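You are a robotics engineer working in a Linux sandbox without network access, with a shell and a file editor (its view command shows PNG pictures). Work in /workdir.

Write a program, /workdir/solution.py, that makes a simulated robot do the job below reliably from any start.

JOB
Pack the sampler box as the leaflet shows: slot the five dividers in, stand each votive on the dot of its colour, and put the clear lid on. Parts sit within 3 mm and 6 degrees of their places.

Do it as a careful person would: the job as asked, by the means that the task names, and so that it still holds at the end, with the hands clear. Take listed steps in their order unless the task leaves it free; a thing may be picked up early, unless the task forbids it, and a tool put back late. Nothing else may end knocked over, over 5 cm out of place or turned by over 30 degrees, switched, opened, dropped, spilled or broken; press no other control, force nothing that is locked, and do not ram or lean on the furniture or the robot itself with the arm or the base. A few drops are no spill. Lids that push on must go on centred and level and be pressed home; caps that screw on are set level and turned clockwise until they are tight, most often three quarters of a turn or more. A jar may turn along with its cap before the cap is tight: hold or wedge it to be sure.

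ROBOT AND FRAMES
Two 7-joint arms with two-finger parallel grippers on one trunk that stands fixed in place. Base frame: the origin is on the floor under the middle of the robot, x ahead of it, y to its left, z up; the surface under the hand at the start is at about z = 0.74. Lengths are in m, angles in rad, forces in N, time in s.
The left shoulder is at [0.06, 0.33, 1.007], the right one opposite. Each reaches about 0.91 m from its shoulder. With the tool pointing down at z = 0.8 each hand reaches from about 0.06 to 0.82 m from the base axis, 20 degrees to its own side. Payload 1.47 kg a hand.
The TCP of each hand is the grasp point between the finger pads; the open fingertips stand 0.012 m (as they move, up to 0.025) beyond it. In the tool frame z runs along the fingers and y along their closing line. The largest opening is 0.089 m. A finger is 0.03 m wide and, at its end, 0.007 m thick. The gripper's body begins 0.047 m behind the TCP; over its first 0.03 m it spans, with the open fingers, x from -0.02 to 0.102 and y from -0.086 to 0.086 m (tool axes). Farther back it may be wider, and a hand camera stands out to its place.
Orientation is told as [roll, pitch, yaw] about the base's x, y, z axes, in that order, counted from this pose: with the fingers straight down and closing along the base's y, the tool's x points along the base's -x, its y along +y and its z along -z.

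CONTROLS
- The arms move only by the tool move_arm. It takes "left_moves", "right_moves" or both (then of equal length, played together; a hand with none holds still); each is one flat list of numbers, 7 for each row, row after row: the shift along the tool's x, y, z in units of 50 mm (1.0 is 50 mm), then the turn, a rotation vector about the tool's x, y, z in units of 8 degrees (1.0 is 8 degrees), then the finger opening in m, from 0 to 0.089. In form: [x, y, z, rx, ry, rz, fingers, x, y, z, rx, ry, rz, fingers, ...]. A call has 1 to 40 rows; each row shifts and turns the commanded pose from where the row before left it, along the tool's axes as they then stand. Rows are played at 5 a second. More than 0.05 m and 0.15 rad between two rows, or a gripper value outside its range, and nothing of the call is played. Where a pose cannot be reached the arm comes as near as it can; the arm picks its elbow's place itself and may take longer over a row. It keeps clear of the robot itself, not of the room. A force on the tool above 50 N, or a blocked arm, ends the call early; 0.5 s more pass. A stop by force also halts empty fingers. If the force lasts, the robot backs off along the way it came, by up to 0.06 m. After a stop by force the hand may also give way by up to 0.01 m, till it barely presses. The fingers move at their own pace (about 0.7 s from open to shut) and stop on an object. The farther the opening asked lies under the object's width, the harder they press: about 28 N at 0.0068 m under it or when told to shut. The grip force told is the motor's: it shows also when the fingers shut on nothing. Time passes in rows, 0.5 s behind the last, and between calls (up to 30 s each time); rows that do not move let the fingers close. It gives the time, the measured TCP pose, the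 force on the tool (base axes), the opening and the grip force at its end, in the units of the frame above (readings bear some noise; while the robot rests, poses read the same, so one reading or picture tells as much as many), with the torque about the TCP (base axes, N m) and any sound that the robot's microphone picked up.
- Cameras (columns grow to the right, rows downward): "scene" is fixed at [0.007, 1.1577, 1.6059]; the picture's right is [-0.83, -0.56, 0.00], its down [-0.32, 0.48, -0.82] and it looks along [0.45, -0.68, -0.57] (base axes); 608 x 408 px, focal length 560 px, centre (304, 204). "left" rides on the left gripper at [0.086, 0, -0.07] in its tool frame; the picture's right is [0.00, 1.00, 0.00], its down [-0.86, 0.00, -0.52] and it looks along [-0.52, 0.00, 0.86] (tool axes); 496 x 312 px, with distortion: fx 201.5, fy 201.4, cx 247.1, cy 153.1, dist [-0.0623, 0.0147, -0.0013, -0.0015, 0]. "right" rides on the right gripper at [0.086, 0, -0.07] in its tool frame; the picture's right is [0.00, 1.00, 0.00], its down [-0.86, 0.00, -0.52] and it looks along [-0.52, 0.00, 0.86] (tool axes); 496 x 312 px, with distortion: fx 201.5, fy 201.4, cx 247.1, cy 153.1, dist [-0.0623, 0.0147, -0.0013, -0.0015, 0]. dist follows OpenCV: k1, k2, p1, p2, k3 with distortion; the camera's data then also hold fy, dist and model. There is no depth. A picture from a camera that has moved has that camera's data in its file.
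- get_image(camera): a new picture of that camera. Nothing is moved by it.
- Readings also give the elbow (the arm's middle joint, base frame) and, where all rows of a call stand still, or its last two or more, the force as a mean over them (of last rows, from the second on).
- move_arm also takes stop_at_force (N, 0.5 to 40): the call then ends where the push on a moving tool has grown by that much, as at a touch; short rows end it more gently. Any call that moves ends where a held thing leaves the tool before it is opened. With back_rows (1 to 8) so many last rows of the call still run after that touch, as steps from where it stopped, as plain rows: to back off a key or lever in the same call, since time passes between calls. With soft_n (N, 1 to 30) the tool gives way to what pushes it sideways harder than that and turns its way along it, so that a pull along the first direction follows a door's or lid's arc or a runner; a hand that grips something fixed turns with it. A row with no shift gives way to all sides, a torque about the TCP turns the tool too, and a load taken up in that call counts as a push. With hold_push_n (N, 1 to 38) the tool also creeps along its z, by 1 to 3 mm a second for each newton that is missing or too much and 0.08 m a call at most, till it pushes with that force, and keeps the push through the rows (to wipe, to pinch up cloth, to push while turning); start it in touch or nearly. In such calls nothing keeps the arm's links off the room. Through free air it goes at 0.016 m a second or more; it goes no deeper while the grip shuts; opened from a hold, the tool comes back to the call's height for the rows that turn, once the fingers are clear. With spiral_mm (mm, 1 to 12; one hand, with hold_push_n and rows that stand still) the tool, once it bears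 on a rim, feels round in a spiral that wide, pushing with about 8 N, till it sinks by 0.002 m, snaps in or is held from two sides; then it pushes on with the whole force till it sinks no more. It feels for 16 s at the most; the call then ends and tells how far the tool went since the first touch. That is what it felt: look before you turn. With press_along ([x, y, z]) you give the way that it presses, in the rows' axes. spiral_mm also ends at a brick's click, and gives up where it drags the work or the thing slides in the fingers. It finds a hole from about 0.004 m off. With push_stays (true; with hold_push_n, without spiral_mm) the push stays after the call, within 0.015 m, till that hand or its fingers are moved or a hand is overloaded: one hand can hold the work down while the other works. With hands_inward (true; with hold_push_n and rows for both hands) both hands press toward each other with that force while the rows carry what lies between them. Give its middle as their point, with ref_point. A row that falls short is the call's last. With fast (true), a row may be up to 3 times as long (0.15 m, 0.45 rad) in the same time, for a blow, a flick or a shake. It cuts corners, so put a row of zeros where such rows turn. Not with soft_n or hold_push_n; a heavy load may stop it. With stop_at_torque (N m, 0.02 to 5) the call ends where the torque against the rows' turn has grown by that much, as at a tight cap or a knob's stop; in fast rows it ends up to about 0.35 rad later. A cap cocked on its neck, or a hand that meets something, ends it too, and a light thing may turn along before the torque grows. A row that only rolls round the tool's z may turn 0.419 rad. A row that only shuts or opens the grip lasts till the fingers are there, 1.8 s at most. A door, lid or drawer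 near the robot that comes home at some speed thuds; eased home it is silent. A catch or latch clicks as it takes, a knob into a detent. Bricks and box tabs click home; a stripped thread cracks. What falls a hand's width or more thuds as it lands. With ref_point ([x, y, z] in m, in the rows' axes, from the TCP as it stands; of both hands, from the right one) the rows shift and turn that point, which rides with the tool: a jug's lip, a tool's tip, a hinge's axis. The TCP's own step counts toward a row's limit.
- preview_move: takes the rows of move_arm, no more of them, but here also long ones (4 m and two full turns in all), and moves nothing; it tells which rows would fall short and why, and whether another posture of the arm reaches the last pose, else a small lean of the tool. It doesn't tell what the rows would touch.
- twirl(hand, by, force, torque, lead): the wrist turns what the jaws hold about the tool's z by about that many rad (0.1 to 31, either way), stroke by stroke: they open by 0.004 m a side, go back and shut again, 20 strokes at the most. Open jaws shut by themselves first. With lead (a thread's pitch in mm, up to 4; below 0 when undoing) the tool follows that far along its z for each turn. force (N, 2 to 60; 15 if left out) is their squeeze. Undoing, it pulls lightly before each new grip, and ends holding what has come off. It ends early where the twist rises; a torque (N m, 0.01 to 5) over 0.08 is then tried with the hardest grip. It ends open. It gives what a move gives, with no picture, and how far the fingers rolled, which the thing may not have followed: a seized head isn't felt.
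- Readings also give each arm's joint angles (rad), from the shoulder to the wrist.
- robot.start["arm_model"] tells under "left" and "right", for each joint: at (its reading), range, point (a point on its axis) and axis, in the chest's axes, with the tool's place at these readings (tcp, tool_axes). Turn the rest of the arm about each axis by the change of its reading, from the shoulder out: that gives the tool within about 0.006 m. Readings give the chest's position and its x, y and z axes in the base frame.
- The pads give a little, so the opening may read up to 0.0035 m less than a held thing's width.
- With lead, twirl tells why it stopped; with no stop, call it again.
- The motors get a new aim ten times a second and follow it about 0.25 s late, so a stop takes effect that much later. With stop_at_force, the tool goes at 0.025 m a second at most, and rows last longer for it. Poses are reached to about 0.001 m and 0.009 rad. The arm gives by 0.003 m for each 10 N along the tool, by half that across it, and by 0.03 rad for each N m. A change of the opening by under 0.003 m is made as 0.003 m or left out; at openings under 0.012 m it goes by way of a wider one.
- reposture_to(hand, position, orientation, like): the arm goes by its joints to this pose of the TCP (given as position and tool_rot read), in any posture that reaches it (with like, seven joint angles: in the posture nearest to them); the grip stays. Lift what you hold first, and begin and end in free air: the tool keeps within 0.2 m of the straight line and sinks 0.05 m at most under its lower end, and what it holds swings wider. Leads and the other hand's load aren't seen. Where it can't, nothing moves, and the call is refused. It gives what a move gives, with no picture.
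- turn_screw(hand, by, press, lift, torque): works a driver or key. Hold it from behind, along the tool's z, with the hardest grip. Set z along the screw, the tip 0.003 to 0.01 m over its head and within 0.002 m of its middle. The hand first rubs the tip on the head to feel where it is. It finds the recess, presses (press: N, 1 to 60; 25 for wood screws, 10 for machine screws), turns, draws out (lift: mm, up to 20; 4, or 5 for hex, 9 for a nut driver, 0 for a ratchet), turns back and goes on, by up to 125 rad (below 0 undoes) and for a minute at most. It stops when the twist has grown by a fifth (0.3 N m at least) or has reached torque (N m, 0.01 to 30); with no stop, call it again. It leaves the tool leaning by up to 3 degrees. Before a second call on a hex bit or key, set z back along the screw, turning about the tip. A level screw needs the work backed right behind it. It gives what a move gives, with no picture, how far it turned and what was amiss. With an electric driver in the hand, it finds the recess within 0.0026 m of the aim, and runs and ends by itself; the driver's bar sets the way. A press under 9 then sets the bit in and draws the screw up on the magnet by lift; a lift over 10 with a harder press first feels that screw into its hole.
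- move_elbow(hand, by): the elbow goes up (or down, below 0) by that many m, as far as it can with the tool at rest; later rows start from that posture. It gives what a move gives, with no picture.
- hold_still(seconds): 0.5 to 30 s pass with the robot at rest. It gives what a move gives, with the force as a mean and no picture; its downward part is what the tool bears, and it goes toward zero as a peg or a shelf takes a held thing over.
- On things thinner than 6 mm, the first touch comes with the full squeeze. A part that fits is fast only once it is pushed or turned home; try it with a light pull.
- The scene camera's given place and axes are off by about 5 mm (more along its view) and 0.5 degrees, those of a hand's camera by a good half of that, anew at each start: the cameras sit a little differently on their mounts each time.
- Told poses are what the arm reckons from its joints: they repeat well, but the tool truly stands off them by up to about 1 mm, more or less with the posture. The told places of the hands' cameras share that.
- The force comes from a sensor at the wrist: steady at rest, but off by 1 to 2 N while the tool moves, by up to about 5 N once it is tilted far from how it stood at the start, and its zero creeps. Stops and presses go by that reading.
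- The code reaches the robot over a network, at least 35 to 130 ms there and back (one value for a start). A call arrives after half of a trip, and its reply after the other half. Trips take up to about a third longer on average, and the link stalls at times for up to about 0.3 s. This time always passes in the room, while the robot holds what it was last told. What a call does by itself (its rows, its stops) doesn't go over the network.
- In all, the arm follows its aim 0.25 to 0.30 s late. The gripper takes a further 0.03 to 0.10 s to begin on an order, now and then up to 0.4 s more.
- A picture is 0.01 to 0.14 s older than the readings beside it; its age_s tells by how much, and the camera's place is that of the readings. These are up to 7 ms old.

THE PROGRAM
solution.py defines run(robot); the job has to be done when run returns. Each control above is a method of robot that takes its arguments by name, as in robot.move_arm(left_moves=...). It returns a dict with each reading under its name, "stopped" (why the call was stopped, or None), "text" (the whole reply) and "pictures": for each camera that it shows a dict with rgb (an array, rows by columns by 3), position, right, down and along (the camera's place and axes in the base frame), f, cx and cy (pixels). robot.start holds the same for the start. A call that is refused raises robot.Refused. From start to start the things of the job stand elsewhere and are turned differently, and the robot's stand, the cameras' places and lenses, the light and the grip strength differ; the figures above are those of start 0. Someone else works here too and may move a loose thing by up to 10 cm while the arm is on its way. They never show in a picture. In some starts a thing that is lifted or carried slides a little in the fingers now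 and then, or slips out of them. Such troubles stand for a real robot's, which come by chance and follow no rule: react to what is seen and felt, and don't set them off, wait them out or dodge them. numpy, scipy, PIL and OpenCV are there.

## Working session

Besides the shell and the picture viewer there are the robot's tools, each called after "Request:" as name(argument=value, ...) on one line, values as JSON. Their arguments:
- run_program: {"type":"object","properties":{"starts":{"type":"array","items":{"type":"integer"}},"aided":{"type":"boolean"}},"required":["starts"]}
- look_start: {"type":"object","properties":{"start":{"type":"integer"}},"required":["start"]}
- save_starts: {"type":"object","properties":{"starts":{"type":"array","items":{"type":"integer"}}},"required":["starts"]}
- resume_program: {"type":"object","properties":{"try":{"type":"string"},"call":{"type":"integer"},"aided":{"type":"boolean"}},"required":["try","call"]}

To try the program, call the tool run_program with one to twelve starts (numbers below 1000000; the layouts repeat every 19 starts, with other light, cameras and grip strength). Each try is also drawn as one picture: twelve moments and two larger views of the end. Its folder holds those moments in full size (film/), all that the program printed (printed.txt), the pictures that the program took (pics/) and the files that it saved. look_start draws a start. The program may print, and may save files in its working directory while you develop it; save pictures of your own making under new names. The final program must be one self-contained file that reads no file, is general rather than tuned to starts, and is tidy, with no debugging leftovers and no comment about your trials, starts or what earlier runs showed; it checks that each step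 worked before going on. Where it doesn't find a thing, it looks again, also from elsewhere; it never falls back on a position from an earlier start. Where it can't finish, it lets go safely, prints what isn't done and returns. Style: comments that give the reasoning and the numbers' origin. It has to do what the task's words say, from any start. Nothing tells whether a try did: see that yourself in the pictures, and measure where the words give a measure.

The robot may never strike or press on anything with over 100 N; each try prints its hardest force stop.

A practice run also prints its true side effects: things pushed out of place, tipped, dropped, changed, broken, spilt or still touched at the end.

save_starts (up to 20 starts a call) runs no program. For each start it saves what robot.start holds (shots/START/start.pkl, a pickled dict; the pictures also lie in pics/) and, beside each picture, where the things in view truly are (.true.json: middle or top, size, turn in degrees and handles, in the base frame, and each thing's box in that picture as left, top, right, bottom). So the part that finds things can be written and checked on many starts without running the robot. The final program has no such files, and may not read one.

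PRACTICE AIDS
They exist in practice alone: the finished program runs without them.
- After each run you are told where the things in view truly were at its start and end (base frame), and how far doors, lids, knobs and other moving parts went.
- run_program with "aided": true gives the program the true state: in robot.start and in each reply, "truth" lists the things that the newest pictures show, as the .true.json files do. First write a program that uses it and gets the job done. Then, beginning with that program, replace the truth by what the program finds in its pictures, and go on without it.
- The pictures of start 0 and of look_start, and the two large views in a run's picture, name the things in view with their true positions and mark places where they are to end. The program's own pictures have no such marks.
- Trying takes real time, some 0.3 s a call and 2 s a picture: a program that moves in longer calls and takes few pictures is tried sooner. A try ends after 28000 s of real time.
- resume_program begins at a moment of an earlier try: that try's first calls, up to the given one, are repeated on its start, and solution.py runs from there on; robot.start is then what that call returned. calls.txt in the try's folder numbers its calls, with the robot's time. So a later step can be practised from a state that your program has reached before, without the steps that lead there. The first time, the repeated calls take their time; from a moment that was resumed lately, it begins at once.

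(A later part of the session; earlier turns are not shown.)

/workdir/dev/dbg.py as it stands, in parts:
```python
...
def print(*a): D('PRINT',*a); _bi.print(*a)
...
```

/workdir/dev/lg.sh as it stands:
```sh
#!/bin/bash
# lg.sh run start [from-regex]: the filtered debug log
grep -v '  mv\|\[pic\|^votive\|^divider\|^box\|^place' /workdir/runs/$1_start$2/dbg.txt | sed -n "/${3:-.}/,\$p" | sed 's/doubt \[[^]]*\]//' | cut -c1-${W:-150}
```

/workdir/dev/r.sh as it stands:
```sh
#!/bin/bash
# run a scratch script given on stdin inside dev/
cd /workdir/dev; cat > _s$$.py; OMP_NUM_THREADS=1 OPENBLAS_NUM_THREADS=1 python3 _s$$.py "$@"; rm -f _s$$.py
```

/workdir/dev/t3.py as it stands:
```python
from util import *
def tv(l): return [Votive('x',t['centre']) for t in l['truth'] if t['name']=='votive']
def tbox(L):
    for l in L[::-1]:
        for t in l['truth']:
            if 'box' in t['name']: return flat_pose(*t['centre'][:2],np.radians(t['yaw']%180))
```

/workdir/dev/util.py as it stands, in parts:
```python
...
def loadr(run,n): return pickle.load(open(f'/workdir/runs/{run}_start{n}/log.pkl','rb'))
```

Request:
run_program(starts=[0,1,2,3,5,6,7,9,10,11,12,13], aided=true)

```text
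start 0: the program ran to its end; ended at 801 s after 394 calls; force stops 0; side effects: none; picture: runs/019_start0/film.png
truly, at the start (base frame, m): sampler box middle [0.575, 0.094, 0.757], turned -83.0 degrees; long divider middle [0.619, -0.173, 0.762], turned -90.0 degrees; long divider middle [0.588, -0.173, 0.762], turned -90.0 degrees; short divider middle [0.557, -0.173, 0.762], turned -90.0 degrees; short divider middle [0.526, -0.173, 0.762], turned -90.0 degrees; short divider middle [0.495, -0.173, 0.762], turned -90.0 degrees; votive middle [0.577, 0.42, 0.773], turned -90.0 degrees; votive middle [0.644, 0.286, 0.773], turned -90.0 degrees; votive middle [0.51, 0.353, 0.773], turned -90.0 degrees; votive middle [0.644, 0.42, 0.773], turned -90.0 degrees; votive middle [0.742, 0.265, 0.773], turned -10.0 degrees; votive middle [0.577, 0.353, 0.773], turned -90.0 degrees; votive middle [0.806, 0.451, 0.765], turned 96.0 degrees; votive middle [0.51, 0.286, 0.773], turned -90.0 degrees; votive middle [0.644, 0.353, 0.773], turned -90.0 degrees; votive middle [0.51, 0.42, 0.773], turned -90.0 degrees
truly, at the end (base frame, m): sampler box middle [0.574, 0.095, 0.757], turned -83.0 degrees; long divider middle [0.548, 0.092, 0.761], turned 97.0 degrees; long divider middle [0.6, 0.098, 0.761], turned 97.0 degrees; short divider middle [0.568, 0.147, 0.761], turned 7.0 degrees; short divider middle [0.574, 0.095, 0.761], turned -173.0 degrees; short divider middle [0.58, 0.043, 0.761], turned -173.0 degrees; votive middle [0.531, 0.012, 0.772], turned -129.0 degrees; votive middle [0.623, 0.127, 0.772], turned -135.0 degrees; votive middle [0.629, 0.076, 0.772], turned -138.0 degrees; votive middle [0.514, 0.166, 0.772], turned -48.0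 degrees; votive middle [0.564, 0.172, 0.772], turned -43.0 degrees; votive middle [0.576, 0.069, 0.772], turned -45.0 degrees; votive middle [0.571, 0.121, 0.772], turned 177.0 degrees; votive middle [0.584, 0.018, 0.772], turned -104.0 degrees; votive middle [0.635, 0.023, 0.772], turned -125.0 degrees; votive middle [0.519, 0.114, 0.772], turned -141.0 degrees
slot in divider 1: the divider did not go home
stand votive 1 (blue) on its dot: the box had to be sought
The box is packed and closed.

start 1: the program ran to its end; ended at 1083 s after 509 calls; force stops 0; side effects: none; picture: runs/019_start1/film.png
truly, at the start (base frame, m): sampler box middle [0.512, -0.029, 0.757], turned -89.0 degrees; long divider middle [0.62, -0.321, 0.762], turned -92.0 degrees; long divider middle [0.589, -0.32, 0.762], turned -92.0 degrees; short divider middle [0.558, -0.319, 0.762], turned -92.0 degrees; short divider middle [0.527, -0.318, 0.762], turned -92.0 degrees; short divider middle [0.496, -0.317, 0.762], turned -92.0 degrees; votive middle [0.576, 0.27, 0.773], turned -90.0 degrees; votive middle [0.643, 0.136, 0.773], turned -90.0 degrees; votive middle [0.509, 0.203, 0.773], turned -90.0 degrees; votive middle [0.643, 0.27, 0.773], turned -90.0 degrees; votive middle [0.728, 0.161, 0.773], turned 20.0 degrees; votive middle [0.576, 0.203, 0.773], turned -90.0 degrees; votive middle [0.704, 0.367, 0.765], turned -161.0 degrees; votive middle [0.509, 0.136, 0.773], turned -90.0 degrees; votive middle [0.643, 0.203, 0.773], turned -90.0 degrees; votive middle [0.509, 0.27, 0.773], turned -90.0 degrees
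truly, at the end (base frame, m): sampler box middle [0.513, -0.029, 0.757], turned -89.0 degrees; long divider middle [0.54, -0.028, 0.761], turned 91.0 degrees; long divider middle [0.488, -0.029, 0.761], turned 91.0 degrees; short divider middle [0.513, 0.023, 0.761], turned 1.0 degrees; short divider middle [0.514, -0.028, 0.761], turned 1.0 degrees; short divider middle [0.515, -0.08, 0.761], turned 1.0 degrees; votive middle [0.565, 0.05, 0.772], turned -133.0 degrees; votive middle [0.463, -0.056, 0.772], turned -114.0 degrees; votive middle [0.566, -0.052, 0.772], turned -123.0 degrees; votive middle [0.461, 0.049, 0.772], turned -36.0 degrees; votive middle [0.513, 0.05, 0.772], turned -10.0 degrees; votive middle [0.515, -0.054, 0.772], turned -117.0 degrees; votive middle [0.513, -0.002, 0.772], turned 154.0 degrees; votive middle [0.516, -0.105, 0.772], turned -96.0 degrees; votive middle [0.568, -0.105, 0.772], turned -120.0 degrees; votive middle [0.461, -0.003, 0.772], turned -110.0 degrees
slot in divider 1: the right arm: stopped in row 6 (right hand): the held thing left the tool; the commanded pose is now the measured one
stand votive 4 (red) on its dot: the left arm: stopped in row 5 (left hand): the held thing left the tool; the commanded pose is now the measured one
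stand votive 9 (red) on its dot: the fingers met something on the way down
stand votive 9 (red) on its dot: the right arm: a pose is out of reach
stand votive 9 (red) on its dot: the right arm: a pose is out of reach
stand votive 9 (red) on its dot: the right arm: a pose is out of reach
The box is packed and closed.

start 2: the program ran to its end; ended at 989 s after 469 calls; force stops 0; side effects: none; picture: runs/019_start2/film.png
truly, at the start (base frame, m): sampler box middle [0.586, -0.048, 0.757], turned 175.0 degrees; long divider middle [0.669, -0.323, 0.762], turned -90.0 degrees; long divider middle [0.638, -0.323, 0.762], turned -90.0 degrees; short divider middle [0.607, -0.323, 0.762], turned -90.0 degrees; short divider middle [0.576, -0.323, 0.762], turned -90.0 degrees; short divider middle [0.545, -0.323, 0.762], turned -90.0 degrees; votive middle [0.627, 0.27, 0.773], turned -90.0 degrees; votive middle [0.819, 0.199, 0.769], turned -85.0 degrees; votive middle [0.56, 0.203, 0.773], turned -90.0 degrees; votive middle [0.694, 0.27, 0.773], turned -90.0 degrees; votive middle [0.776, 0.125, 0.773], turned 42.0 degrees; votive middle [0.627, 0.203, 0.773], turned -90.0 degrees; votive middle [0.779, 0.263, 0.773], turned 100.0 degrees; votive middle [0.56, 0.136, 0.773], turned -90.0 degrees; votive middle [0.694, 0.203, 0.773], turned -90.0 degrees; votive middle [0.56, 0.27, 0.773], turned -90.0 degrees
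truly, at the end (base frame, m): sampler box middle [0.584, -0.048, 0.757], turned 175.0 degrees; long divider middle [0.582, -0.074, 0.761], turned -5.0 degrees; long divider middle [0.586, -0.022, 0.761], turned -5.0 degrees; short divider middle [0.636, -0.052, 0.761], turned 85.0 degrees; short divider middle [0.532, -0.045, 0.761], turned 85.0 degrees; short divider middle [0.584, -0.049, 0.761], turned 85.0 degrees; votive middle [0.511, 0.01, 0.772], turned -113.0 degrees; votive middle [0.605, -0.102, 0.772], turned 30.0 degrees; votive middle [0.615, 0.002, 0.772], turned -99.0 degrees; votive middle [0.502, -0.095, 0.772], turned -45.0 degrees; votive middle [0.662, -0.056, 0.772], turned -24.0 degrees; votive middle [0.61, -0.051, 0.772], turned -133.0 degrees; votive middle [0.559, -0.046, 0.772], turned 149.0 degrees; votive middle [0.507, -0.042, 0.772], turned -120.0 degrees; votive middle [0.666, -0.003, 0.772], turned -95.0 degrees; votive middle [0.555, -0.098, 0.772], turned -42.0 degrees
slot in divider 3: the right arm: stopped in row 7 (right hand): the held thing left the tool; the commanded pose is now the measured one
slot in divider 3: the right arm: stopped in row 7 (right hand): the held thing left the tool; the commanded pose is now the measured one
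stand votive 1 (blue) on its dot: the fingers did not find the part
stand votive 10 (yellow) on its dot: the right arm: a pose is out of reach
The box is packed and closed.

start 3: the program ran to its end; ended at 822 s after 414 calls; force stops 0; side effects: none; picture: runs/019_start3/film.png
truly, at the start (base frame, m): sampler box middle [0.525, -0.091, 0.757], turned -88.0 degrees; long divider middle [0.619, -0.373, 0.762], turned -90.0 degrees; long divider middle [0.588, -0.373, 0.762], turned -90.0 degrees; short divider middle [0.557, -0.373, 0.762], turned -90.0 degrees; short divider middle [0.526, -0.373, 0.762], turned -90.0 degrees; short divider middle [0.495, -0.373, 0.762], turned -90.0 degrees; votive middle [0.577, 0.22, 0.773], turned -90.0 degrees; votive middle [0.648, 0.066, 0.773], turned -55.0 degrees; votive middle [0.51, 0.153, 0.773], turned -90.0 degrees; votive middle [0.644, 0.22, 0.773], turned -90.0 degrees; votive middle [0.711, 0.086, 0.773], turned -90.0 degrees; votive middle [0.577, 0.153, 0.773], turned -90.0 degrees; votive middle [0.585, 0.333, 0.765], turned 142.0 degrees; votive middle [0.51, 0.086, 0.773], turned -90.0 degrees; votive middle [0.644, 0.153, 0.773], turned -90.0 degrees; votive middle [0.51, 0.22, 0.773], turned -90.0 degrees
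truly, at the end (base frame, m): sampler box middle [0.526, -0.091, 0.757], turned -88.0 degrees; long divider middle [0.501, -0.091, 0.761], turned -87.0 degrees; long divider middle [0.553, -0.089, 0.761], turned -88.0 degrees; short divider middle [0.524, -0.038, 0.761], turned 2.0 degrees; short divider middle [0.527, -0.09, 0.761], turned 3.0 degrees; short divider middle [0.529, -0.142, 0.761], turned 3.0 degrees; votive middle [0.478, -0.17, 0.772], turned -114.0 degrees; votive middle [0.577, -0.061, 0.772], turned -79.0 degrees; votive middle [0.579, -0.113, 0.772], turned -110.0 degrees; votive middle [0.47, -0.015, 0.772], turned -121.0 degrees; votive middle [0.522, -0.012, 0.772], turned 153.0 degrees; votive middle [0.527, -0.115, 0.772], turned -12.0 degrees; votive middle [0.525, -0.064, 0.772], turned -165.0 degrees; votive middle [0.53, -0.167, 0.772], turned -95.0 degrees; votive middle [0.581, -0.166, 0.772], turned -114.0 degrees; votive middle [0.473, -0.067, 0.772], turned -117.0 degrees
slot in divider 3: the divider did not go home
stand votive 7 (white) on its dot: the left arm: stopped in row 5 (left hand): the held thing left the tool; the commanded pose is now the measured one
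The box is packed and closed.

start 5: the program ran to its end; ended at 1202 s after 555 calls; force stops 0; side effects: none; picture: runs/019_start5/film.png
truly, at the start (base frame, m): sampler box middle [0.546, 0.109, 0.757], turned 94.0 degrees; long divider middle [0.669, -0.173, 0.762], turned -90.0 degrees; long divider middle [0.638, -0.173, 0.762], turned -90.0 degrees; short divider middle [0.607, -0.173, 0.762], turned -90.0 degrees; short divider middle [0.576, -0.173, 0.762], turned -90.0 degrees; short divider middle [0.545, -0.173, 0.762], turned -90.0 degrees; votive middle [0.626, 0.42, 0.773], turned -90.0 degrees; votive middle [0.693, 0.286, 0.773], turned -90.0 degrees; votive middle [0.559, 0.353, 0.773], turned -90.0 degrees; votive middle [0.693, 0.42, 0.773], turned -90.0 degrees; votive middle [0.818, 0.275, 0.768], turned 21.0 degrees; votive middle [0.626, 0.353, 0.773], turned -90.0 degrees; votive middle [0.78, 0.526, 0.765], turned 152.0 degrees; votive middle [0.559, 0.286, 0.773], turned -90.0 degrees; votive middle [0.693, 0.353, 0.773], turned -90.0 degrees; votive middle [0.559, 0.42, 0.773], turned -90.0 degrees
truly, at the end (base frame, m): sampler box middle [0.546, 0.109, 0.757], turned 94.0 degrees; long divider middle [0.52, 0.107, 0.761], turned 95.0 degrees; long divider middle [0.572, 0.111, 0.761], turned 94.0 degrees; short divider middle [0.542, 0.161, 0.761], turned 5.0 degrees; short divider middle [0.546, 0.109, 0.761], turned 4.0 degrees; short divider middle [0.55, 0.057, 0.761], turned 4.0 degrees; votive middle [0.592, 0.189, 0.772], turned -147.0 degrees; votive middle [0.693, 0.286, 0.773], turned -90.0 degrees; votive middle [0.6, 0.086, 0.772], turned -138.0 degrees; votive middle [0.693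, 0.42, 0.773], turned -90.0 degrees; votive middle [0.371, 0.12, 0.758], turned 84.0 degrees; votive middle [0.544, 0.133, 0.772], turned 112.0 degrees; votive middle [0.552, 0.03, 0.772], turned -112.0 degrees; votive middle [0.604, 0.033, 0.772], turned -106.0 degrees; votive middle [0.559, 0.42, 0.773], turned -90.0 degrees; votive middle [0.596, 0.138, 0.772], turned -132.0 degrees
stand votive 1 (blue) on its dot: the fingers did not find the part
stand votive 5 (purple) on its dot: the left arm: stopped in row 8 (left hand): the held thing left the tool; the commanded pose is now the measured one
stand votive 8 (purple) on its dot: the right arm: a pose is out of reach
stand votive 8 (purple) on its dot: the right arm: a pose is out of reach
stand votive 8 (purple) on its dot: the right arm: a pose is out of reach
Not finished: could not stand votive 8 (purple) on its dot. Dividers in: 5 of 5; votives on their dots: 7 of 12; lid not on.

start 6: the program ran to its end; ended at 721 s after 358 calls; force stops 0; side effects: none; picture: runs/019_start6/film.png
truly, at the start (base frame, m): sampler box middle [0.626, 0.035, 0.757], turned -94.0 degrees; long divider middle [0.67, -0.228, 0.762], turned -90.0 degrees; long divider middle [0.639, -0.228, 0.762], turned -90.0 degrees; short divider middle [0.608, -0.228, 0.762], turned -90.0 degrees; short divider middle [0.577, -0.228, 0.762], turned -90.0 degrees; short divider middle [0.546, -0.227, 0.762], turned -90.0 degrees; votive middle [0.626, 0.37, 0.773], turned -90.0 degrees; votive middle [0.693, 0.236, 0.773], turned -90.0 degrees; votive middle [0.559, 0.303, 0.773], turned -90.0 degrees; votive middle [0.693, 0.37, 0.773], turned -90.0 degrees; votive middle [0.779, 0.24, 0.773], turned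 -116.0 degrees; votive middle [0.626, 0.303, 0.773], turned -90.0 degrees; votive middle [0.817, 0.474, 0.765], turned 143.0 degrees; votive middle [0.559, 0.236, 0.773], turned -90.0 degrees; votive middle [0.693, 0.303, 0.773], turned -90.0 degrees; votive middle [0.559, 0.37, 0.773], turned -90.0 degrees
truly, at the end (base frame, m): sampler box middle [0.627, 0.036, 0.757], turned -93.0 degrees; long divider middle [0.601, 0.038, 0.761], turned 87.0 degrees; long divider middle [0.653, 0.034, 0.761], turned 87.0 degrees; short divider middle [0.63, 0.088, 0.761], turned -3.0 degrees; short divider middle [0.627, 0.036, 0.761], turned -3.0 degrees; short divider middle [0.624, -0.016, 0.761], turned -3.0 degrees; votive middle [0.571, -0.039, 0.772], turned -126.0 degrees; votive middle [0.68, 0.058, 0.772], turned -135.0 degrees; votive middle [0.677, 0.007, 0.772], turned -177.0 degrees; votive middle [0.58, 0.116, 0.772], turned -141.0 degrees; votive middle [0.632, 0.113, 0.772], turned -155.0 degrees; votive middle [0.626, 0.01, 0.772], turned -135.0 degrees; votive middle [0.628, 0.062, 0.772], turned 82.0 degrees; votive middle [0.622, -0.043, 0.772], turned -111.0 degrees; votive middle [0.674, -0.046, 0.772], turned -120.0 degrees; votive middle [0.576, 0.065, 0.772], turned -141.0 degrees
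The box is packed and closed.

start 7: the program ran to its end; ended at 1001 s after 473 calls; force stops 0; side effects: none; picture: runs/019_start7/film.png
truly, at the start (base frame, m): sampler box middle [0.584, 0.034, 0.757], turned -176.0 degrees; long divider middle [0.669, -0.223, 0.762], turned -90.0 degrees; long divider middle [0.638, -0.223, 0.762], turned -90.0 degrees; short divider middle [0.607, -0.223, 0.762], turned -90.0 degrees; short divider middle [0.576, -0.223, 0.762], turned -90.0 degrees; short divider middle [0.545, -0.223, 0.762], turned -90.0 degrees; votive middle [0.626, 0.37, 0.773], turned -90.0 degrees; votive middle [0.693, 0.236, 0.773], turned -90.0 degrees; votive middle [0.559, 0.303, 0.773], turned -90.0 degrees; votive middle [0.693, 0.37, 0.773], turned -90.0 degrees; votive middle [0.818, 0.232, 0.769], turned 0.0 degrees; votive middle [0.626, 0.303, 0.773], turned -90.0 degrees; votive middle [0.793, 0.327, 0.773], turned 38.0 degrees; votive middle [0.559, 0.236, 0.773], turned -90.0 degrees; votive middle [0.693, 0.303, 0.773], turned -90.0 degrees; votive middle [0.559, 0.37, 0.773], turned -90.0 degrees
truly, at the end (base frame, m): sampler box middle [0.584, 0.035, 0.757], turned -176.0 degrees; long divider middle [0.582, 0.06, 0.761], turned 4.0 degrees; long divider middle [0.586, 0.009, 0.761], turned 4.0 degrees; short divider middle [0.636, 0.038, 0.761], turned -86.0 degrees; short divider middle [0.584, 0.034, 0.761], turned 94.0 degrees; short divider middle [0.532, 0.031, 0.761], turned 94.0 degrees; votive middle [0.665, -0.013, 0.772], turned -120.0 degrees; votive middle [0.555, 0.084, 0.772], turned 147.0 degrees; votive middle [0.561, -0.02, 0.772], turned -123.0 degrees; votive middle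 [0.658, 0.09, 0.772], turned 135.0 degrees; votive middle [0.661, 0.038, 0.772], turned -55.0 degrees; votive middle [0.558, 0.032, 0.772], turned -102.0 degrees; votive middle [0.61, 0.035, 0.772], turned -92.0 degrees; votive middle [0.506, 0.029, 0.772], turned -124.0 degrees; votive middle [0.51, -0.024, 0.772], turned -126.0 degrees; votive middle [0.606, 0.087, 0.772], turned 168.0 degrees
stand votive 8 (purple) on its dot: the right arm: a pose is out of reach
stand votive 8 (purple) on its dot: the right arm: a pose is out of reach
stand votive 8 (purple) on its dot: the right arm: a pose is out of reach
The box is packed and closed.

start 9: the program ran to its end; ended at 839 s after 389 calls; force stops 0; side effects: none; picture: runs/019_start9/film.png
truly, at the start (base frame, m): sampler box middle [0.58, -0.055, 0.757], turned 163.0 degrees; long divider middle [0.62, -0.364, 0.762], turned -102.0 degrees; long divider middle [0.589, -0.358, 0.762], turned -102.0 degrees; short divider middle [0.559, -0.351, 0.762], turned -102.0 degrees; short divider middle [0.529, -0.345, 0.762], turned -102.0 degrees; short divider middle [0.498, -0.338, 0.762], turned -102.0 degrees; votive middle [0.577, 0.27, 0.773], turned -90.0 degrees; votive middle [0.697, 0.348, 0.765], turned 74.0 degrees; votive middle [0.51, 0.203, 0.773], turned -90.0 degrees; votive middle [0.644, 0.27, 0.773], turned -90.0 degrees; votive middle [0.711, 0.136, 0.773], turned -90.0 degrees; votive middle [0.577, 0.203, 0.773], turned -90.0 degrees; votive middle [0.858, 0.298, 0.765], turned 168.0 degrees; votive middle [0.51, 0.136, 0.773], turned -90.0 degrees; votive middle [0.644, 0.203, 0.773], turned -90.0 degrees; votive middle [0.51, 0.27, 0.773], turned -90.0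 degrees
truly, at the end (base frame, m): sampler box middle [0.581, -0.055, 0.757], turned 163.0 degrees; long divider middle [0.573, -0.079, 0.761], turned -17.0 degrees; long divider middle [0.588, -0.03, 0.761], turned -17.0 degrees; short divider middle [0.531, -0.039, 0.761], turned 74.0 degrees; short divider middle [0.58, -0.055, 0.761], turned 73.0 degrees; short divider middle [0.631, -0.069, 0.761], turned 73.0 degrees; votive middle [0.52, 0.018, 0.772], turned -97.0 degrees; votive middle [0.59, -0.111, 0.772], turned 101.0 degrees; votive middle [0.621, -0.012, 0.772], turned -105.0 degrees; votive middle [0.491, -0.081, 0.772], turned -54.0 degrees; votive middle [0.654, -0.077, 0.772], turned -153.0 degrees; votive middle [0.605, -0.062, 0.772], turned -136.0 degrees; votive middle [0.555, -0.047, 0.772], turned 106.0 degrees; votive middle [0.506, -0.032, 0.772], turned -39.0 degrees; votive middle [0.67, -0.027, 0.772], turned -108.0 degrees; votive middle [0.541, -0.097, 0.772], turned -144.0 degrees
stand votive 4 (red) on its dot: the fingers met something on the way down
The box is packed and closed.

start 10: the program ran to its end; ended at 781 s after 389 calls; force stops 0; side effects: none; picture: runs/019_start10/film.png
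truly, at the start (base frame, m): sampler box middle [0.522, -0.132, 0.757], turned 3.0 degrees; long divider middle [0.619, -0.373, 0.762], turned -90.0 degrees; long divider middle [0.588, -0.373, 0.762], turned -90.0 degrees; short divider middle [0.557, -0.373, 0.762], turned -90.0 degrees; short divider middle [0.526, -0.373, 0.762], turned -90.0 degrees; short divider middle [0.495, -0.373, 0.762], turned -90.0 degrees; votive middle [0.576, 0.22, 0.773], turned -90.0 degrees; votive middle [0.643, 0.086, 0.773], turned -90.0 degrees; votive middle [0.509, 0.153, 0.773], turned -90.0 degrees; votive middle [0.643, 0.22, 0.773], turned -90.0 degrees; votive middle [0.701, 0.068, 0.773], turned 90.0 degrees; votive middle [0.576, 0.153, 0.773], turned -90.0 degrees; votive middle [0.87, 0.295, 0.765], turned 122.0 degrees; votive middle [0.509, 0.086, 0.773], turned -90.0 degrees; votive middle [0.643, 0.153, 0.773], turned -90.0 degrees; votive middle [0.509, 0.22, 0.773], turned -90.0 degrees
truly, at the end (base frame, m): sampler box middle [0.522, -0.132, 0.757], turned 3.0 degrees; long divider middle [0.521, -0.106, 0.761], turned 3.0 degrees; long divider middle [0.523, -0.157, 0.761], turned 3.0 degrees; short divider middle [0.574, -0.129, 0.761], turned -87.0 degrees; short divider middle [0.522, -0.131, 0.761], turned -88.0 degrees; short divider middle [0.471, -0.134, 0.761], turned -87.0 degrees; votive middle [0.442, -0.084, 0.772], turned -126.0 degrees; votive middle [0.552, -0.183, 0.772], turned -63.0 degrees; votive middle [0.5, -0.186, 0.772], turned -105.0 degrees; votive middle [0.599, -0.077, 0.772], turned -32.0 degrees; votive middle [0.601, -0.13, 0.772], turned 72.0 degrees; votive middle [0.497, -0.134, 0.772], turned 156.0 degrees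; votive middle [0.549, -0.131, 0.772], turned 142.0 degrees; votive middle [0.445, -0.137, 0.772], turned -108.0 degrees; votive middle [0.447, -0.188, 0.772], turned -132.0 degrees; votive middle [0.546, -0.08, 0.772], turned -75.0 degrees
The box is packed and closed.

start 11: the program ran to its end; ended at 753 s after 368 calls; force stops 0; side effects: none; picture: runs/019_start11/film.png
truly, at the start (base frame, m): sampler box middle [0.558, -0.056, 0.757], turned -90.0 degrees; long divider middle [0.619, -0.323, 0.762], turned -90.0 degrees; long divider middle [0.588, -0.323, 0.762], turned -90.0 degrees; short divider middle [0.557, -0.323, 0.762], turned -90.0 degrees; short divider middle [0.526, -0.323, 0.762], turned -90.0 degrees; short divider middle [0.495, -0.323, 0.762], turned -90.0 degrees; votive middle [0.577, 0.27, 0.773], turned -90.0 degrees; votive middle [0.658, 0.344, 0.765], turned -76.0 degrees; votive middle [0.51, 0.203, 0.773], turned -90.0 degrees; votive middle [0.644, 0.27, 0.773], turned -90.0 degrees; votive middle [0.711, 0.136, 0.773], turned -90.0 degrees; votive middle [0.577, 0.203, 0.773], turned -90.0 degrees; votive middle [0.805, 0.355, 0.765], turned -18.0 degrees; votive middle [0.51, 0.136, 0.773], turned -90.0 degrees; votive middle [0.644, 0.203, 0.773], turned -90.0 degrees; votive middle [0.51, 0.27, 0.773], turned -90.0 degrees
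truly, at the end (base frame, m): sampler box middle [0.558, -0.055, 0.757], turned -89.0 degrees; long divider middle [0.532, -0.055, 0.761], turned -89.0 degrees; long divider middle [0.584, -0.054, 0.761], turned -89.0 degrees; short divider middle [0.558, -0.002, 0.761], turned 1.0 degrees; short divider middle [0.559, -0.054, 0.761], turned 1.0 degrees; short divider middle [0.559, -0.106, 0.761], turned 1.0 degrees; votive middle [0.508, -0.133, 0.772], turned -117.0 degrees; votive middle [0.506, -0.081, 0.772], turned -121.0 degrees; votive middle [0.61, -0.08, 0.772], turned -127.0 degrees; votive middle [0.506, 0.023, 0.772], turned -132.0 degrees; votive middle [0.558, 0.024, 0.772], turned -117.0 degrees; votive middle [0.558, -0.081, 0.772], turned -30.0 degrees; votive middle [0.558, -0.029, 0.772], turned -66.0 degrees; votive middle [0.559, -0.132, 0.772], turned -102.0 degrees; votive middle [0.611, -0.132, 0.772], turned -84.0 degrees; votive middle [0.506, -0.028, 0.772], turned -36.0 degrees
The box is packed and closed.

start 12: the program ran to its end; ended at 938 s after 450 calls; force stops 0; side effects: none; picture: runs/019_start12/film.png
truly, at the start (base frame, m): sampler box middle [0.596, -0.088, 0.757], turned -10.0 degrees; long divider middle [0.669, -0.373, 0.762], turned -90.0 degrees; long divider middle [0.638, -0.373, 0.762], turned -90.0 degrees; short divider middle [0.607, -0.373, 0.762], turned -90.0 degrees; short divider middle [0.576, -0.373, 0.762], turned -90.0 degrees; short divider middle [0.545, -0.373, 0.762], turned -90.0 degrees; votive middle [0.626, 0.22, 0.773], turned -90.0 degrees; votive middle [0.732, 0.073, 0.773], turned 5.0 degrees; votive middle [0.559, 0.153, 0.773], turned -90.0 degrees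; votive middle [0.693, 0.22, 0.773], turned -90.0 degrees; votive middle [0.877, 0.268, 0.765], turned 13.0 degrees; votive middle [0.626, 0.153, 0.773], turned -90.0 degrees; votive middle [0.769, 0.335, 0.765], turned 81.0 degrees; votive middle [0.559, 0.086, 0.773], turned -90.0 degrees; votive middle [0.693, 0.153, 0.773], turned -90.0 degrees; votive middle [0.559, 0.22, 0.773], turned -90.0 degrees
truly, at the end (base frame, m): sampler box middle [0.596, -0.088, 0.757], turned -10.0 degrees; long divider middle [0.591, -0.114, 0.761], turned -10.0 degrees; long divider middle [0.6, -0.062, 0.761], turned -10.0 degrees; short divider middle [0.545, -0.079, 0.761], turned 80.0 degrees; short divider middle [0.596, -0.088, 0.761], turned 80.0 degrees; short divider middle [0.647, -0.097, 0.761], turned 80.0 degrees; votive middle [0.528, -0.024, 0.772], turned -117.0 degrees; votive middle [0.612, -0.144, 0.772], turned -17.0 degrees; votive middle [0.63, -0.042, 0.772], turned -92.0 degrees; votive middle [0.51, -0.126, 0.772], turned -45.0 degrees; votive middle [0.519, -0.076, 0.772], turned 35.0 degrees; votive middle [0.621, -0.093, 0.772], turned 138.0 degrees; votive middle [0.571, -0.084, 0.772], turned 117.0 degrees; votive middle [0.672, -0.101, 0.772], turned -87.0 degrees; votive middle [0.682, -0.051, 0.772], turned -99.0 degrees; votive middle [0.562, -0.134, 0.772], turned -102.0 degrees
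stand votive 10 (yellow) on its dot: the fingers did not find the part
The box is packed and closed.

start 13: the program ran to its end; ended at 819 s after 415 calls; force stops 0; side effects: none; picture: runs/019_start13/film.png
truly, at the start (base frame, m): sampler box middle [0.497, 0.058, 0.757], turned 163.0 degrees; long divider middle [0.619, -0.223, 0.762], turned -90.0 degrees; long divider middle [0.588, -0.223, 0.762], turned -90.0 degrees; short divider middle [0.557, -0.223, 0.762], turned -90.0 degrees; short divider middle [0.526, -0.223, 0.762], turned -90.0 degrees; short divider middle [0.495, -0.223, 0.762], turned -90.0 degrees; votive middle [0.576, 0.37, 0.773], turned -90.0 degrees; votive middle [0.643, 0.236, 0.773], turned -90.0 degrees; votive middle [0.509, 0.303, 0.773], turned -90.0 degrees; votive middle [0.643, 0.37, 0.773], turned -90.0 degrees; votive middle [0.726, 0.22, 0.773], turned 131.0 degrees; votive middle [0.576, 0.303, 0.773], turned -90.0 degrees; votive middle [0.654, 0.455, 0.765], turned 70.0 degrees; votive middle [0.509, 0.236, 0.773], turned -90.0 degrees; votive middle [0.643, 0.303, 0.773], turned -90.0 degrees; votive middle [0.509, 0.37, 0.773], turned -90.0 degrees
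truly, at the end (base frame, m): sampler box middle [0.498, 0.059, 0.757], turned 163.0 degrees; long divider middle [0.491, 0.034, 0.761], turned -17.0 degrees; long divider middle [0.506, 0.084, 0.761], turned -17.0 degrees; short divider middle [0.449, 0.074, 0.761], turned 73.0 degrees; short divider middle [0.498, 0.059, 0.761], turned 73.0 degrees; short divider middle [0.548, 0.044, 0.761], turned 73.0 degrees; votive middle [0.44, 0.132, 0.772], turned -120.0 degrees; votive middle [0.509, 0.003, 0.772], turned -50.0 degrees; votive middle [0.46, 0.018, 0.772], turned 40.0 degrees; votive middle [0.41, 0.033, 0.772], turned -66.0 degrees; votive middle [0.424, 0.083, 0.772], turned 167.0 degrees; votive middle [0.524, 0.053, 0.772], turned -52.0 degrees; votive middle [0.474, 0.068, 0.772], turned 85.0 degrees; votive middle [0.573, 0.038, 0.772], turned -96.0 degrees; votive middle [0.588, 0.087, 0.772], turned -111.0 degrees; votive middle [0.539, 0.103, 0.772], turned -120.0 degrees
stand votive 2 (green) on its dot: the fingers met something on the way down
The box is packed and closed.
```

```bash
cd /workdir/dev; grep -h 'out of reach' ../runs/019_start*/dbg.txt | grep ' mv ' | sed 's/F=.*el=/el=/; s/a pose is.*//' | cut -c1-190; W=125 ./lg.sh 019 5 'plan left purple(8' | grep -v '^near\|^lowered' | head -48
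```

```text
  mv r n=20 t=759.5 p=[387.7, 267.4, 875.4] miss=[3.0, 34.2, 7.2] [-0.5, -25.5, -3.0] el=[0.13, -0.09, 1.17] q=[1.3, 0.8, -0.0, 1.3, -0.9, 1.2, 1.9] 
  mv r n=13 t=763.2 p=[387.1, 268.2, 875.0] miss=[7.9, 34.8, 22.1] [-20.0, -25.4, 9.6] el=[0.13, -0.09, 1.17] q=[1.3, 0.8, -0.0, 1.3, -0.9, 1.2, 1.8] 
  mv r n=14 t=767.0 p=[387.2, 267.9, 874.8] miss=[-11.1, 20.3, -30.5] [-20.3, -26.5, 11.5] el=[0.12, -0.09, 1.17] q=[1.3, 0.8, -0.0, 1.3, -0.9, 1.1, 1.9] 
  mv r n=22 t=753.7 p=[393.4, 241.4, 875.7] miss=[6.2, 29.5, 15.6] [0.3, -22.6, -5.0] el=[0.12, -0.1, 1.18] q=[1.3, 0.8, -0.0, 1.3, -0.9, 1.2, 1.9] 
  mv r n=21 t=689.8 p=[366.8, 241.4, 875.8] miss=[8.1, 57.9, 21.2] [0.2, -29.4, -4.1] el=[0.13, -0.11, 1.2] q=[1.2, 0.7, 0.1, 1.5, -0.9, 1.1, 1.9] 
  mv r n=14 t=693.7 p=[366.7, 241.4, 875.8] miss=[-10.2, 50.1, -29.6] [-19.7, -29.5, 9.6] el=[0.13, -0.11, 1.2] q=[1.2, 0.7, 0.1, 1.5, -0.9, 1.1, 1.9] 
  mv r n=11 t=697.7 p=[366.7, 241.4, 875.8] miss=[-15.2, 91.5, -42.6] [-7.2, -29.3, 0.9] el=[0.13, -0.11, 1.2] q=[1.2, 0.7, 0.1, 1.5, -0.9, 1.1, 1.9] 
  mv r n=22 t=608.6 p=[441.7, 239.8, 875.0] miss=[-0.7, 7.3, -2.1] [-0.3, -5.9, -1.9] el=[0.12, -0.06, 1.12] q=[1.4, 1.0, -0.2, 1.1, -1.0, 1.4, 2.0] 
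  mv r n=8 t=612.2 p=[441.9, 239.6, 875.0] miss=[21.7, 16.9, 59.5] [-5.5, -5.8, 0.3] el=[0.12, -0.06, 1.12] q=[1.4, 1.0, -0.2, 1.1, -1.0, 1.4, 2.0] 
  mv r n=14 t=616.3 p=[436.8, 244.2, 875.3] miss=[6.4, 26.4, 16.8] [-21.9, -6.3, 8.0] el=[0.12, -0.07, 1.14] q=[1.4, 0.9, -0.2, 1.2, -1.1, 1.3, 2.1] 
plan left purple(818.5 275.0 768.4 | 0.80 0.07 0.60)! hold purple(-2.8 0.0 16.6 | 0.94 0.00 -0.34) gap 12.0
held purple(-3.4 -0.5 15.8 | 0.94 0.00 -0.33) sup 0.74 n 17 
aside purple(370.0 120.0 758.2 | 1.00 0.00 0.00)
held purple(-3.4 -0.6 15.9 | 0.94 0.00 -0.34) sup 0.79 n 19 
inspected purple(371.3 119.4 758.5 | 1.00 0.00 0.02) sup 0.87 n 113 
plan right purple(371.3 119.4 758.5 | 1.00 0.00 0.02)! hold purple(-12.2 0.0 20.0 | 0.94 0.00 -0.34) gap 6.3
held purple(-14.2 -0.3 20.1 | 0.94 0.01 -0.34) sup 0.86 n 24 
aside purple(370.0 300.0 765.0 | 0.00 0.00 1.00)
PRINT stand votive 8 (purple) on its dot: the right arm: a pose is out of reach
held purple(-13.8 -0.0 19.8 | 0.94 0.00 -0.34) sup 0.78 n 21 
aside purple(400.0 300.0 765.0 | 0.00 0.00 1.00)
PRINT stand votive 8 (purple) on its dot: the right arm: a pose is out of reach
held purple(-13.8 -0.1 19.8 | 0.94 0.00 -0.35) sup 0.78 n 21 
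aside purple(430.0 330.0 765.0 | 0.00 0.00 1.00)
PRINT stand votive 8 (purple) on its dot: the right arm: a pose is out of reach
inspected purple(371.5 119.5 758.5 | 1.00 -0.01 0.02) sup 0.89 n 116 
plan left purple(371.5 119.5 758.5 | 1.00 -0.01 0.02)! hold purple(-2.8 0.0 16.6 | 0.94 0.00 -0.34) gap 6.4
held purple(-4.0 -0.6 16.8 | 0.94 0.01 -0.33) sup 0.92 n 22 
aside purple(370.0 300.0 758.2 | 1.00 0.00 0.00)
held purple(-4.0 -0.5 16.9 | 0.94 0.00 -0.34) sup 0.96 n 23 
inspected purple(372.2 298.8 758.3 | 1.00 0.00 0.01) sup 0.87 n 113 
plan left purple(372.2 298.8 758.3 | 1.00 0.00 0.01)! hold purple(-12.2 0.0 20.0 | 0.94 0.00 -0.34) gap 5.8
held purple(-13.5 -0.3 19.6 | 0.94 -0.00 -0.34) sup 0.93 n 25 
aside purple(370.0 120.0 758.2 | 1.00 0.00 0.00)
held purple(-13.4 -0.3 19.5 | 0.94 -0.00 -0.34) sup 0.93 n 25 
inspected purple(372.0 117.9 759.3 | 1.00 -0.00 0.01) sup 0.89 n 116 
plan left purple(372.0 117.9 759.3 | 1.00 -0.00 0.01)! hold purple(-2.8 0.0 16.6 | 0.94 0.00 -0.34) gap 6.7
held purple(-3.3 -0.4 17.2 | 0.94 0.00 -0.34) sup 0.88 n 21 
aside purple(370.0 300.0 758.2 | 1.00 0.00 0.00)
held purple(-3.4 -0.4 17.4 | 0.94 0.00 -0.34) sup 0.92 n 22 
inspected purple(370.9 299.9 758.4 | 1.00 0.00 0.00) sup 0.88 n 115 
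plan left purple(370.9 299.9 758.4 | 1.00 0.00 0.00)! hold purple(-12.2 0.0 20.0 | 0.94 0.00 -0.34) gap 5.8
held purple(-15.1 -0.2 19.9 | 0.94 -0.00 -0.34) sup 0.86 n 24 
aside purple(370.0 120.0 758.2 | 1.00 0.00 0.00)
held purple(-14.8 -0.3 19.7 | 0.94 -0.00 -0.33) sup 0.79 n 22 
inspected purple(372.6 119.1 758.9 | 1.00 0.00 0.02) sup 0.89 n 116 
plan left purple(372.6 119.1 758.9 | 1.00 0.00 0.02)! hold purple(-2.8 0.0 16.6 | 0.94 0.00 -0.34) gap 6.7
held purple(-4.9 -0.2 17.1 | 0.94 -0.00 -0.33) sup 0.96 n 23 
aside purple(370.0 300.0 758.2 | 1.00 0.00 0.00)
held purple(-4.9 -0.2 17.2 | 0.94 -0.00 -0.33) sup 0.88 n 21 
inspected purple(371.4 299.8 758.1 | 1.00 0.00 0.01) sup 0.88 n 114 
plan left purple(371.4 299.8 758.1 | 1.00 0.00 0.01)! hold purple(-12.2 0.0 20.0 | 0.94 0.00 -0.34) gap 5.9
held purple(-14.4 -0.5 20.8 | 0.94 0.00 -0.33) sup 0.96 n 26 
aside purple(370.0 120.0 758.2 | 1.00 0.00 0.00)
held purple(-14.4 -0.6 20.8 | 0.94 0.00 -0.33) sup 0.81 n 22 
inspected purple(373.3 120.2 759.5 | 1.00 -0.01 0.02) sup 0.84 n 109 
plan left purple(373.3 120.2 759.5 | 1.00 -0.01 0.02)! hold purple(-2.8 0.0 16.6 | 0.94 0.00 -0.34) gap 7.2
held purple(-4.0 -0.5 17.0 | 0.94 0.00 -0.34) sup 0.88 n 21 
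```

```bash
cd /workdir/dev; for s in 1 9 13; do echo "== $s"; grep -B12 'met something' ../runs/019_start$s/dbg.txt | grep -v '^votive' | sed 's/el=.*q=//; s/doubt.*//' | cut -c1-200 | tail -6; grep -A60 'met something' ../runs/019_start$s/dbg.txt | grep '^plan\|^insp' | head -2; done; ./r.sh <<'EOF'
from t3 import *
import re
for st in (1,9,13):
    L=loadr('019',st); k=None
    for line in open(f'/workdir/runs/019_start{st}/dbg.txt'):
        m=re.match(r'  \[pic (\d+)',line)
        if m: k=int(m.group(1))
        if 'met something' in line:
            a,b=[{tuple(t['centre']) for t in l['truth'] if t['name']=='votive'} for l in (L[k],L[k+1])]
            print(st,k,'gone',a-b,'new',b-a)
EOF
```

```text
== 1
  [pic 94 left take_votive/stand_votive/work t=652 cpu=59]
near red(782.2 294.1 757.3 | 0.99 0.09 0.05) rise -8.0
  mv l n=2 t=653.7 p=[772.4, 293.7, 858.3] miss=[0.0, 0.3, -0.9] [-0.1, -0.3, 0.3] F=[0.0, 0.3, 0.5] w=0.0502/0 [-0.0, 1.0, 0.2, 0.8, -0.1, 1.3, 0.2]  
  mv l n=4 t=655.1 p=[773.2, 293.1, 818.1] miss=[0.8, 0.6, -0.7] [0.1, 0.1, 0.3] F=[-0.1, 0.4, 0.6] w=0.0502/0 [-0.0, 1.0, 0.2, 0.9, -0.2, 1.2, 0.2]  
  mv l n=11 t=658.0 p=[772.9, 292.5, 778.7] miss=[0.7, 0.9, -6.3] [0.1, 0.1, -0.1] F=[-0.1, 0.2, 0.1] w=0.0502/0 [-0.0, 1.1, 0.2, 0.9, -0.2, 1.1, 0.2] stopped in row 11 (left hand): the force on the t
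PRINT stand votive 9 (red) on its dot: the fingers met something on the way down
inspected red(782.6 293.8 758.8 | 0.99 0.09 0.05) sup 0.75 n 97 doubt [0.06, 0.07, 0.21, 5.62, 4.22]
plan left red(782.6 293.8 758.8 | 0.99 0.09 0.05)! hold red(9.0 0.0 15.6 | 1.00 0.00 -0.00) gap 7.5
== 9
  [pic 52 left take_votive/stand_votive/work t=381 cpu=26]
near red(574.5 269.4 771.3 | 0.00 0.00 1.00) rise 1.7
  mv l n=2 t=382.6 p=[575.6, 269.0, 890.3] miss=[-0.0, 0.4, 0.2] [-0.0, 0.2, 0.2] F=[-0.2, -0.2, 0.0] w=0.0499/0 [-0.4, 0.3, 0.6, 2.0, -0.2, 0.9, 0.1]  
  mv l n=3 t=383.8 p=[575.5, 269.5, 850.6] miss=[-0.2, -0.1, -0.1] [-0.1, -0.1, -0.1] F=[-0.1, -0.2, 0.0] w=0.0499/0 [-0.4, 0.4, 0.6, 2.0, -0.2, 0.9, 0.1]  
  mv l n=11 t=386.2 p=[576.3, 269.3, 820.5] miss=[0.6, -0.0, -15.0] [-0.2, -0.1, -0.1] F=[-0.1, 0.3, 0.7] w=0.0499/0 [-0.4, 0.4, 0.5, 2.0, -0.3, 0.8, 0.1] stopped in row 9 (left hand): the force on th
PRINT stand votive 4 (red) on its dot: the fingers met something on the way down
plan left red(552.7 251.6 774.5 | 0.00 -0.00 1.00)! hold red(0.0 0.0 32.6 | 0.00 0.00 -1.00) gap 7.7
plan left purple(710.2 134.0 772.0 | -0.00 -0.00 1.00)! hold purple(-3.4 0.0 34.8 | 0.17 0.00 -0.98) gap 7.7
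== 13
  [pic 55 left take_votive/stand_votive/work t=338 cpu=22]
near green(508.4 303.7 772.0 | 0.00 0.00 1.00) rise 1.0
  mv l n=2 t=339.7 p=[508.6, 303.9, 890.8] miss=[-0.3, -0.2, -0.3] [-0.1, -0.1, 0.0] F=[1.1, -0.7, -0.4] w=0.0496/0 [-0.3, 0.0, 0.4, 2.2, -0.0, 0.9, 0.1]  
  mv l n=4 t=341.1 p=[508.8, 303.9, 849.8] miss=[-0.1, -0.2, 0.7] [-0.1, -0.2, 0.0] F=[1.1, -0.9, -0.2] w=0.0496/0 [-0.3, 0.1, 0.4, 2.3, -0.1, 0.8, 0.1]  
  mv l n=10 t=343.4 p=[509.4, 303.6, 820.3] miss=[0.5, 0.1, -14.8] [-0.2, -0.2, 0.0] F=[0.2, -0.5, 0.6] w=0.0500/0 [-0.3, 0.2, 0.3, 2.3, -0.1, 0.7, 0.1] stopped in row 9 (left hand): the force on the 
PRINT stand votive 2 (green) on its dot: the fingers met something on the way down
inspected green(510.7 302.6 781.6 | 0.00 0.00 1.00) sup 0.09 n 10 doubt [0.28, 0.2, 0.67, 0.0, 0.0]
plan left green(509.2 371.0 773.3 | 0.00 -0.00 1.00)! hold green(0.0 0.0 32.6 | 0.00 0.00 -1.00) gap 12.0
1 94 gone set() new set()
9 52 gone {(0.577, 0.27, 0.773)} new {(0.552, 0.252, 0.773)}
13 55 gone {(0.509, 0.303, 0.773)} new {(0.528, 0.279, 0.773)}
```

```bash
cd /workdir/dev; for s in 0 3; do echo "== $s"; grep -v '  mv\|\[pic\|^votive\|^divider\|^box' ../runs/019_start$s/dbg.txt | grep -B8 -A6 'did not go home' | sed 's/doubt \[[^]]*\]//' | cut -c1-150; done; grep -B40 'had to be sought' ../runs/019_start0/dbg.txt | grep -v '  mv\|^votive' | sed 's/doubt \[[^]]*\]//' | tail -12 | cut -c1-130
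```

```text
== 0
mount left [-1.5  0.1  2.4 -1.4  3.6 -2.1] (573.6 93.0 0.0 | 0.00 0.00 96.58) sup 0.95 n 1509 
mount right [ 0.7 -0.6 -2.7 -5.5  3.7  5.4] (574.4 94.9 0.0 | 0.00 0.00 96.43) sup 0.98 n 1509 
rack (588.4 -172.1 776.0 | -0.00 -0.00 89.90) sup 0.97 n 124 
held (0.4 -0.1 12.0 | 179.99 -9.19 0.08) sup 0.91 n 40  rel (-0.2 0.4 41.7 | -0.33 -0.02 -0.10)
held (0.4 -0.1 12.1 | 179.99 -9.19 0.08) sup 0.91 n 40  rel (0.2 0.1 35.7 | 0.08 0.23 -0.10)
inserted (-0.2 0.2 28.9 | 0.11 -0.09 -0.02) [0.1, -0.3, -0.6] [0.04, 0.03, -0.02]
PRINT slot in divider 1: the divider did not go home
held (2.6 -0.1 12.3 | 179.98 -9.15 0.10) sup 1.00 n 44  rel (1.6 -0.3 42.1 | 0.04 -0.07 -0.18)
held (2.6 -0.1 12.2 | 179.98 -9.14 0.11) sup 1.00 n 44  rel (0.4 -0.2 35.6 | 0.06 -0.10 -0.20)
inserted (0.4 -0.1 4.3 | -0.11 0.26 -0.14) [-0.3, -0.4, 0.4] [0.05, 0.02, 0.04]
seat (0.1 -0.5 0.3 | -0.00 0.45 -0.01) sup 0.91 n 116 
rack (619.2 -172.7 776.1 | -0.00 -0.00 89.88) sup 0.91 n 116 
held (0.3 -0.1 11.4 | 179.99 -9.20 0.07) sup 0.91 n 40  rel (0.3 -0.2 41.8 | -0.09 -0.04 -0.17)
== 3
held (0.5 -0.3 11.5 | 179.90 -9.14 0.60) sup 0.81 n 34  rel (-0.7 -0.2 34.7 | -0.06 -0.05 -0.07)
held (0.5 -0.3 11.5 | 179.91 -9.14 0.58) sup 0.81 n 34  rel (-0.7 -0.3 34.7 | 0.47 -0.01 0.46)
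inserted (-0.3 -0.2 0.4 | 0.40 0.03 0.19) [-0.5, -0.4, 1.6] [0.06, 0.06, -0.02]
seat (0.3 0.2 0.0 | 0.00 0.27 0.25) sup 0.97 n 124 
rack (495.2 -372.6 776.0 | 0.00 -0.00 89.66) sup 1.00 n 88 
held (1.6 -0.1 11.0 | 179.90 -9.16 0.60) sup 1.00 n 32  rel (0.6 0.5 42.2 | 0.35 -0.28 -0.93)
held (1.6 -0.1 11.0 | 179.91 -9.15 0.54) sup 1.00 n 32  rel (0.4 0.4 34.8 | 0.35 -0.31 0.12)
inserted (0.6 0.4 24.7 | 0.17 -0.13 0.09) [0.2, 0.0, 0.2] [-0.02, 0.04, 0.01]
PRINT slot in divider 3: the divider did not go home
held (1.6 -0.1 11.0 | 179.91 -9.15 0.57) sup 1.00 n 32  rel (-0.0 0.4 42.7 | 0.15 0.02 -0.31)
held (1.5 -0.1 11.0 | 179.91 -9.15 0.59) sup 1.00 n 32  rel (-0.4 0.5 34.8 | 0.15 0.06 0.09)
inserted (-0.1 -0.5 0.3 | 0.05 0.55 0.06) [0.2, -0.1, 1.0] [0.01, 0.04, 0.0]
seat (-0.0 -0.0 -0.3 | -0.00 -0.30 0.04) sup 1.00 n 88 
rack (526.4 -372.4 776.0 | 0.00 0.00 89.59) sup 1.00 n 88 
held (1.2 -0.1 12.5 | 179.93 -9.16 0.45) sup 1.00 n 32  rel (0.7 -0.3 41.0 | -0.02 -0.02 -0.24)
plan left blue(643.3 351.8 773.5 | -0.00 0.00 1.00)! hold blue(0.0 0.0 32.6 | 0.00 0.00 -1.00) gap 8.3
  [pic 41 left take_votive/stand_votive/work t=286 cpu=14]
near blue(642.1 351.6 772.1 | -0.00 0.00 1.00) rise 0.9
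place gap 5.8
  [pic 42 left see_held_votive/set_votive_in/stand_votive t=300 cpu=15]
held blue(0.6 0.2 32.3 | -0.00 0.00 -1.00) sup 0.64 n 18 
slid blue(2.3 0.4 31.1 | 0.10 0.04 -0.99) sup 0.29 n 9 
box (571.7 95.9 0.0 | 0.00 0.00 95.08) sup 0.47 n 78 
  [pic 43 left view_of/<genexpr>/wide_views t=304 cpu=15]
  [pic 44 left view_of/<genexpr>/wide_views t=309 cpu=16]
box (574.7 93.3 0.0 | 0.00 0.00 96.53) sup 0.86 n 342 
PRINT stand votive 1 (blue) on its dot: the box had to be sought
```

```bash
cd /workdir/dev; ./r.sh <<'EOF'
import glob,re,numpy as np
rows=[]
for f in sorted(glob.glob('/workdir/runs/01[79]_*/dbg.txt')):
    n=0;held=None
    for line in open(f):
        if line.startswith('held ('): held=[float(a) for a in re.findall(r'-?\d+\.?\d*',line)[:8]]; rel=[float(a) for a in re.findall(r'-?\d+\.?\d*',line.split('rel')[1])]
        if line.startswith('inserted'):
            x=[float(a) for a in re.findall(r'-?\d+\.?\d*',line)]
            rows.append((f[14:25],n<2,x[0],x[1],x[2],x[5],held[0],held[6],rel[0],rel[1]))
        if line.startswith('seat'): n+=1
for long in (True,False):
    ok=np.array([r[2:] for r in rows if r[1]==long and r[4]<8])
    print('long' if long else 'short',len(ok),'x pct',np.percentile(ok[:,0],[0,10,50,90,100]),'y',np.percentile(ok[:,1],[0,10,50,90,100]),'z',np.percentile(ok[:,2],[0,50,90,100]),'holdx',np.percentile(ok[:,4],[0,10,50,90,100]))
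    for r in rows:
        if r[1]==long and r[4]>2 and '017_start1' not in r[0]: print('   ',r)
EOF
```

```text
long 35 x pct [-1.1 -0.5  0.   0.5  1.7] y [-0.8  -0.36  0.    0.46  1.1 ] z [-0.6  0.3  3.3  5.6] holdx [-0.2   0.    0.6   1.32  2.6 ]
    ('017_start2/', True, -0.8, 0.2, 3.9, -0.18, 1.4, 1.0, -0.4, 0.0)
    ('017_start4/', True, -0.5, 0.7, 5.6, 0.24, 2.3, 1.0, 0.1, 0.2)
    ('019_start0/', True, -0.2, 0.2, 28.9, -0.02, 0.4, 0.91, 0.2, 0.1)
    ('019_start0/', True, 0.4, -0.1, 4.3, -0.14, 2.6, 1.0, 0.4, -0.2)
    ('019_start2/', True, 0.1, 0.1, 2.4, 0.17, -0.0, 1.0, -0.6, 0.1)
    ('019_start3/', True, 0.0, 1.1, 4.5, -0.1, 0.3, 0.81, -0.1, 0.6)
short 51 x pct [-0.8 -0.5  0.   0.6  1.2] y [-1.  -0.6  0.   0.3  0.9] z [-0.6  0.2  0.6  5.7] holdx [-0.2  0.1  0.7  1.3  1.6]
    ('019_start2/', False, 0.4, -0.5, 5.7, 0.15, 0.1, 1.0, -0.5, 0.6)
    ('019_start3/', False, 0.6, 0.4, 24.7, 0.09, 1.6, 1.0, 0.4, 0.4)
```

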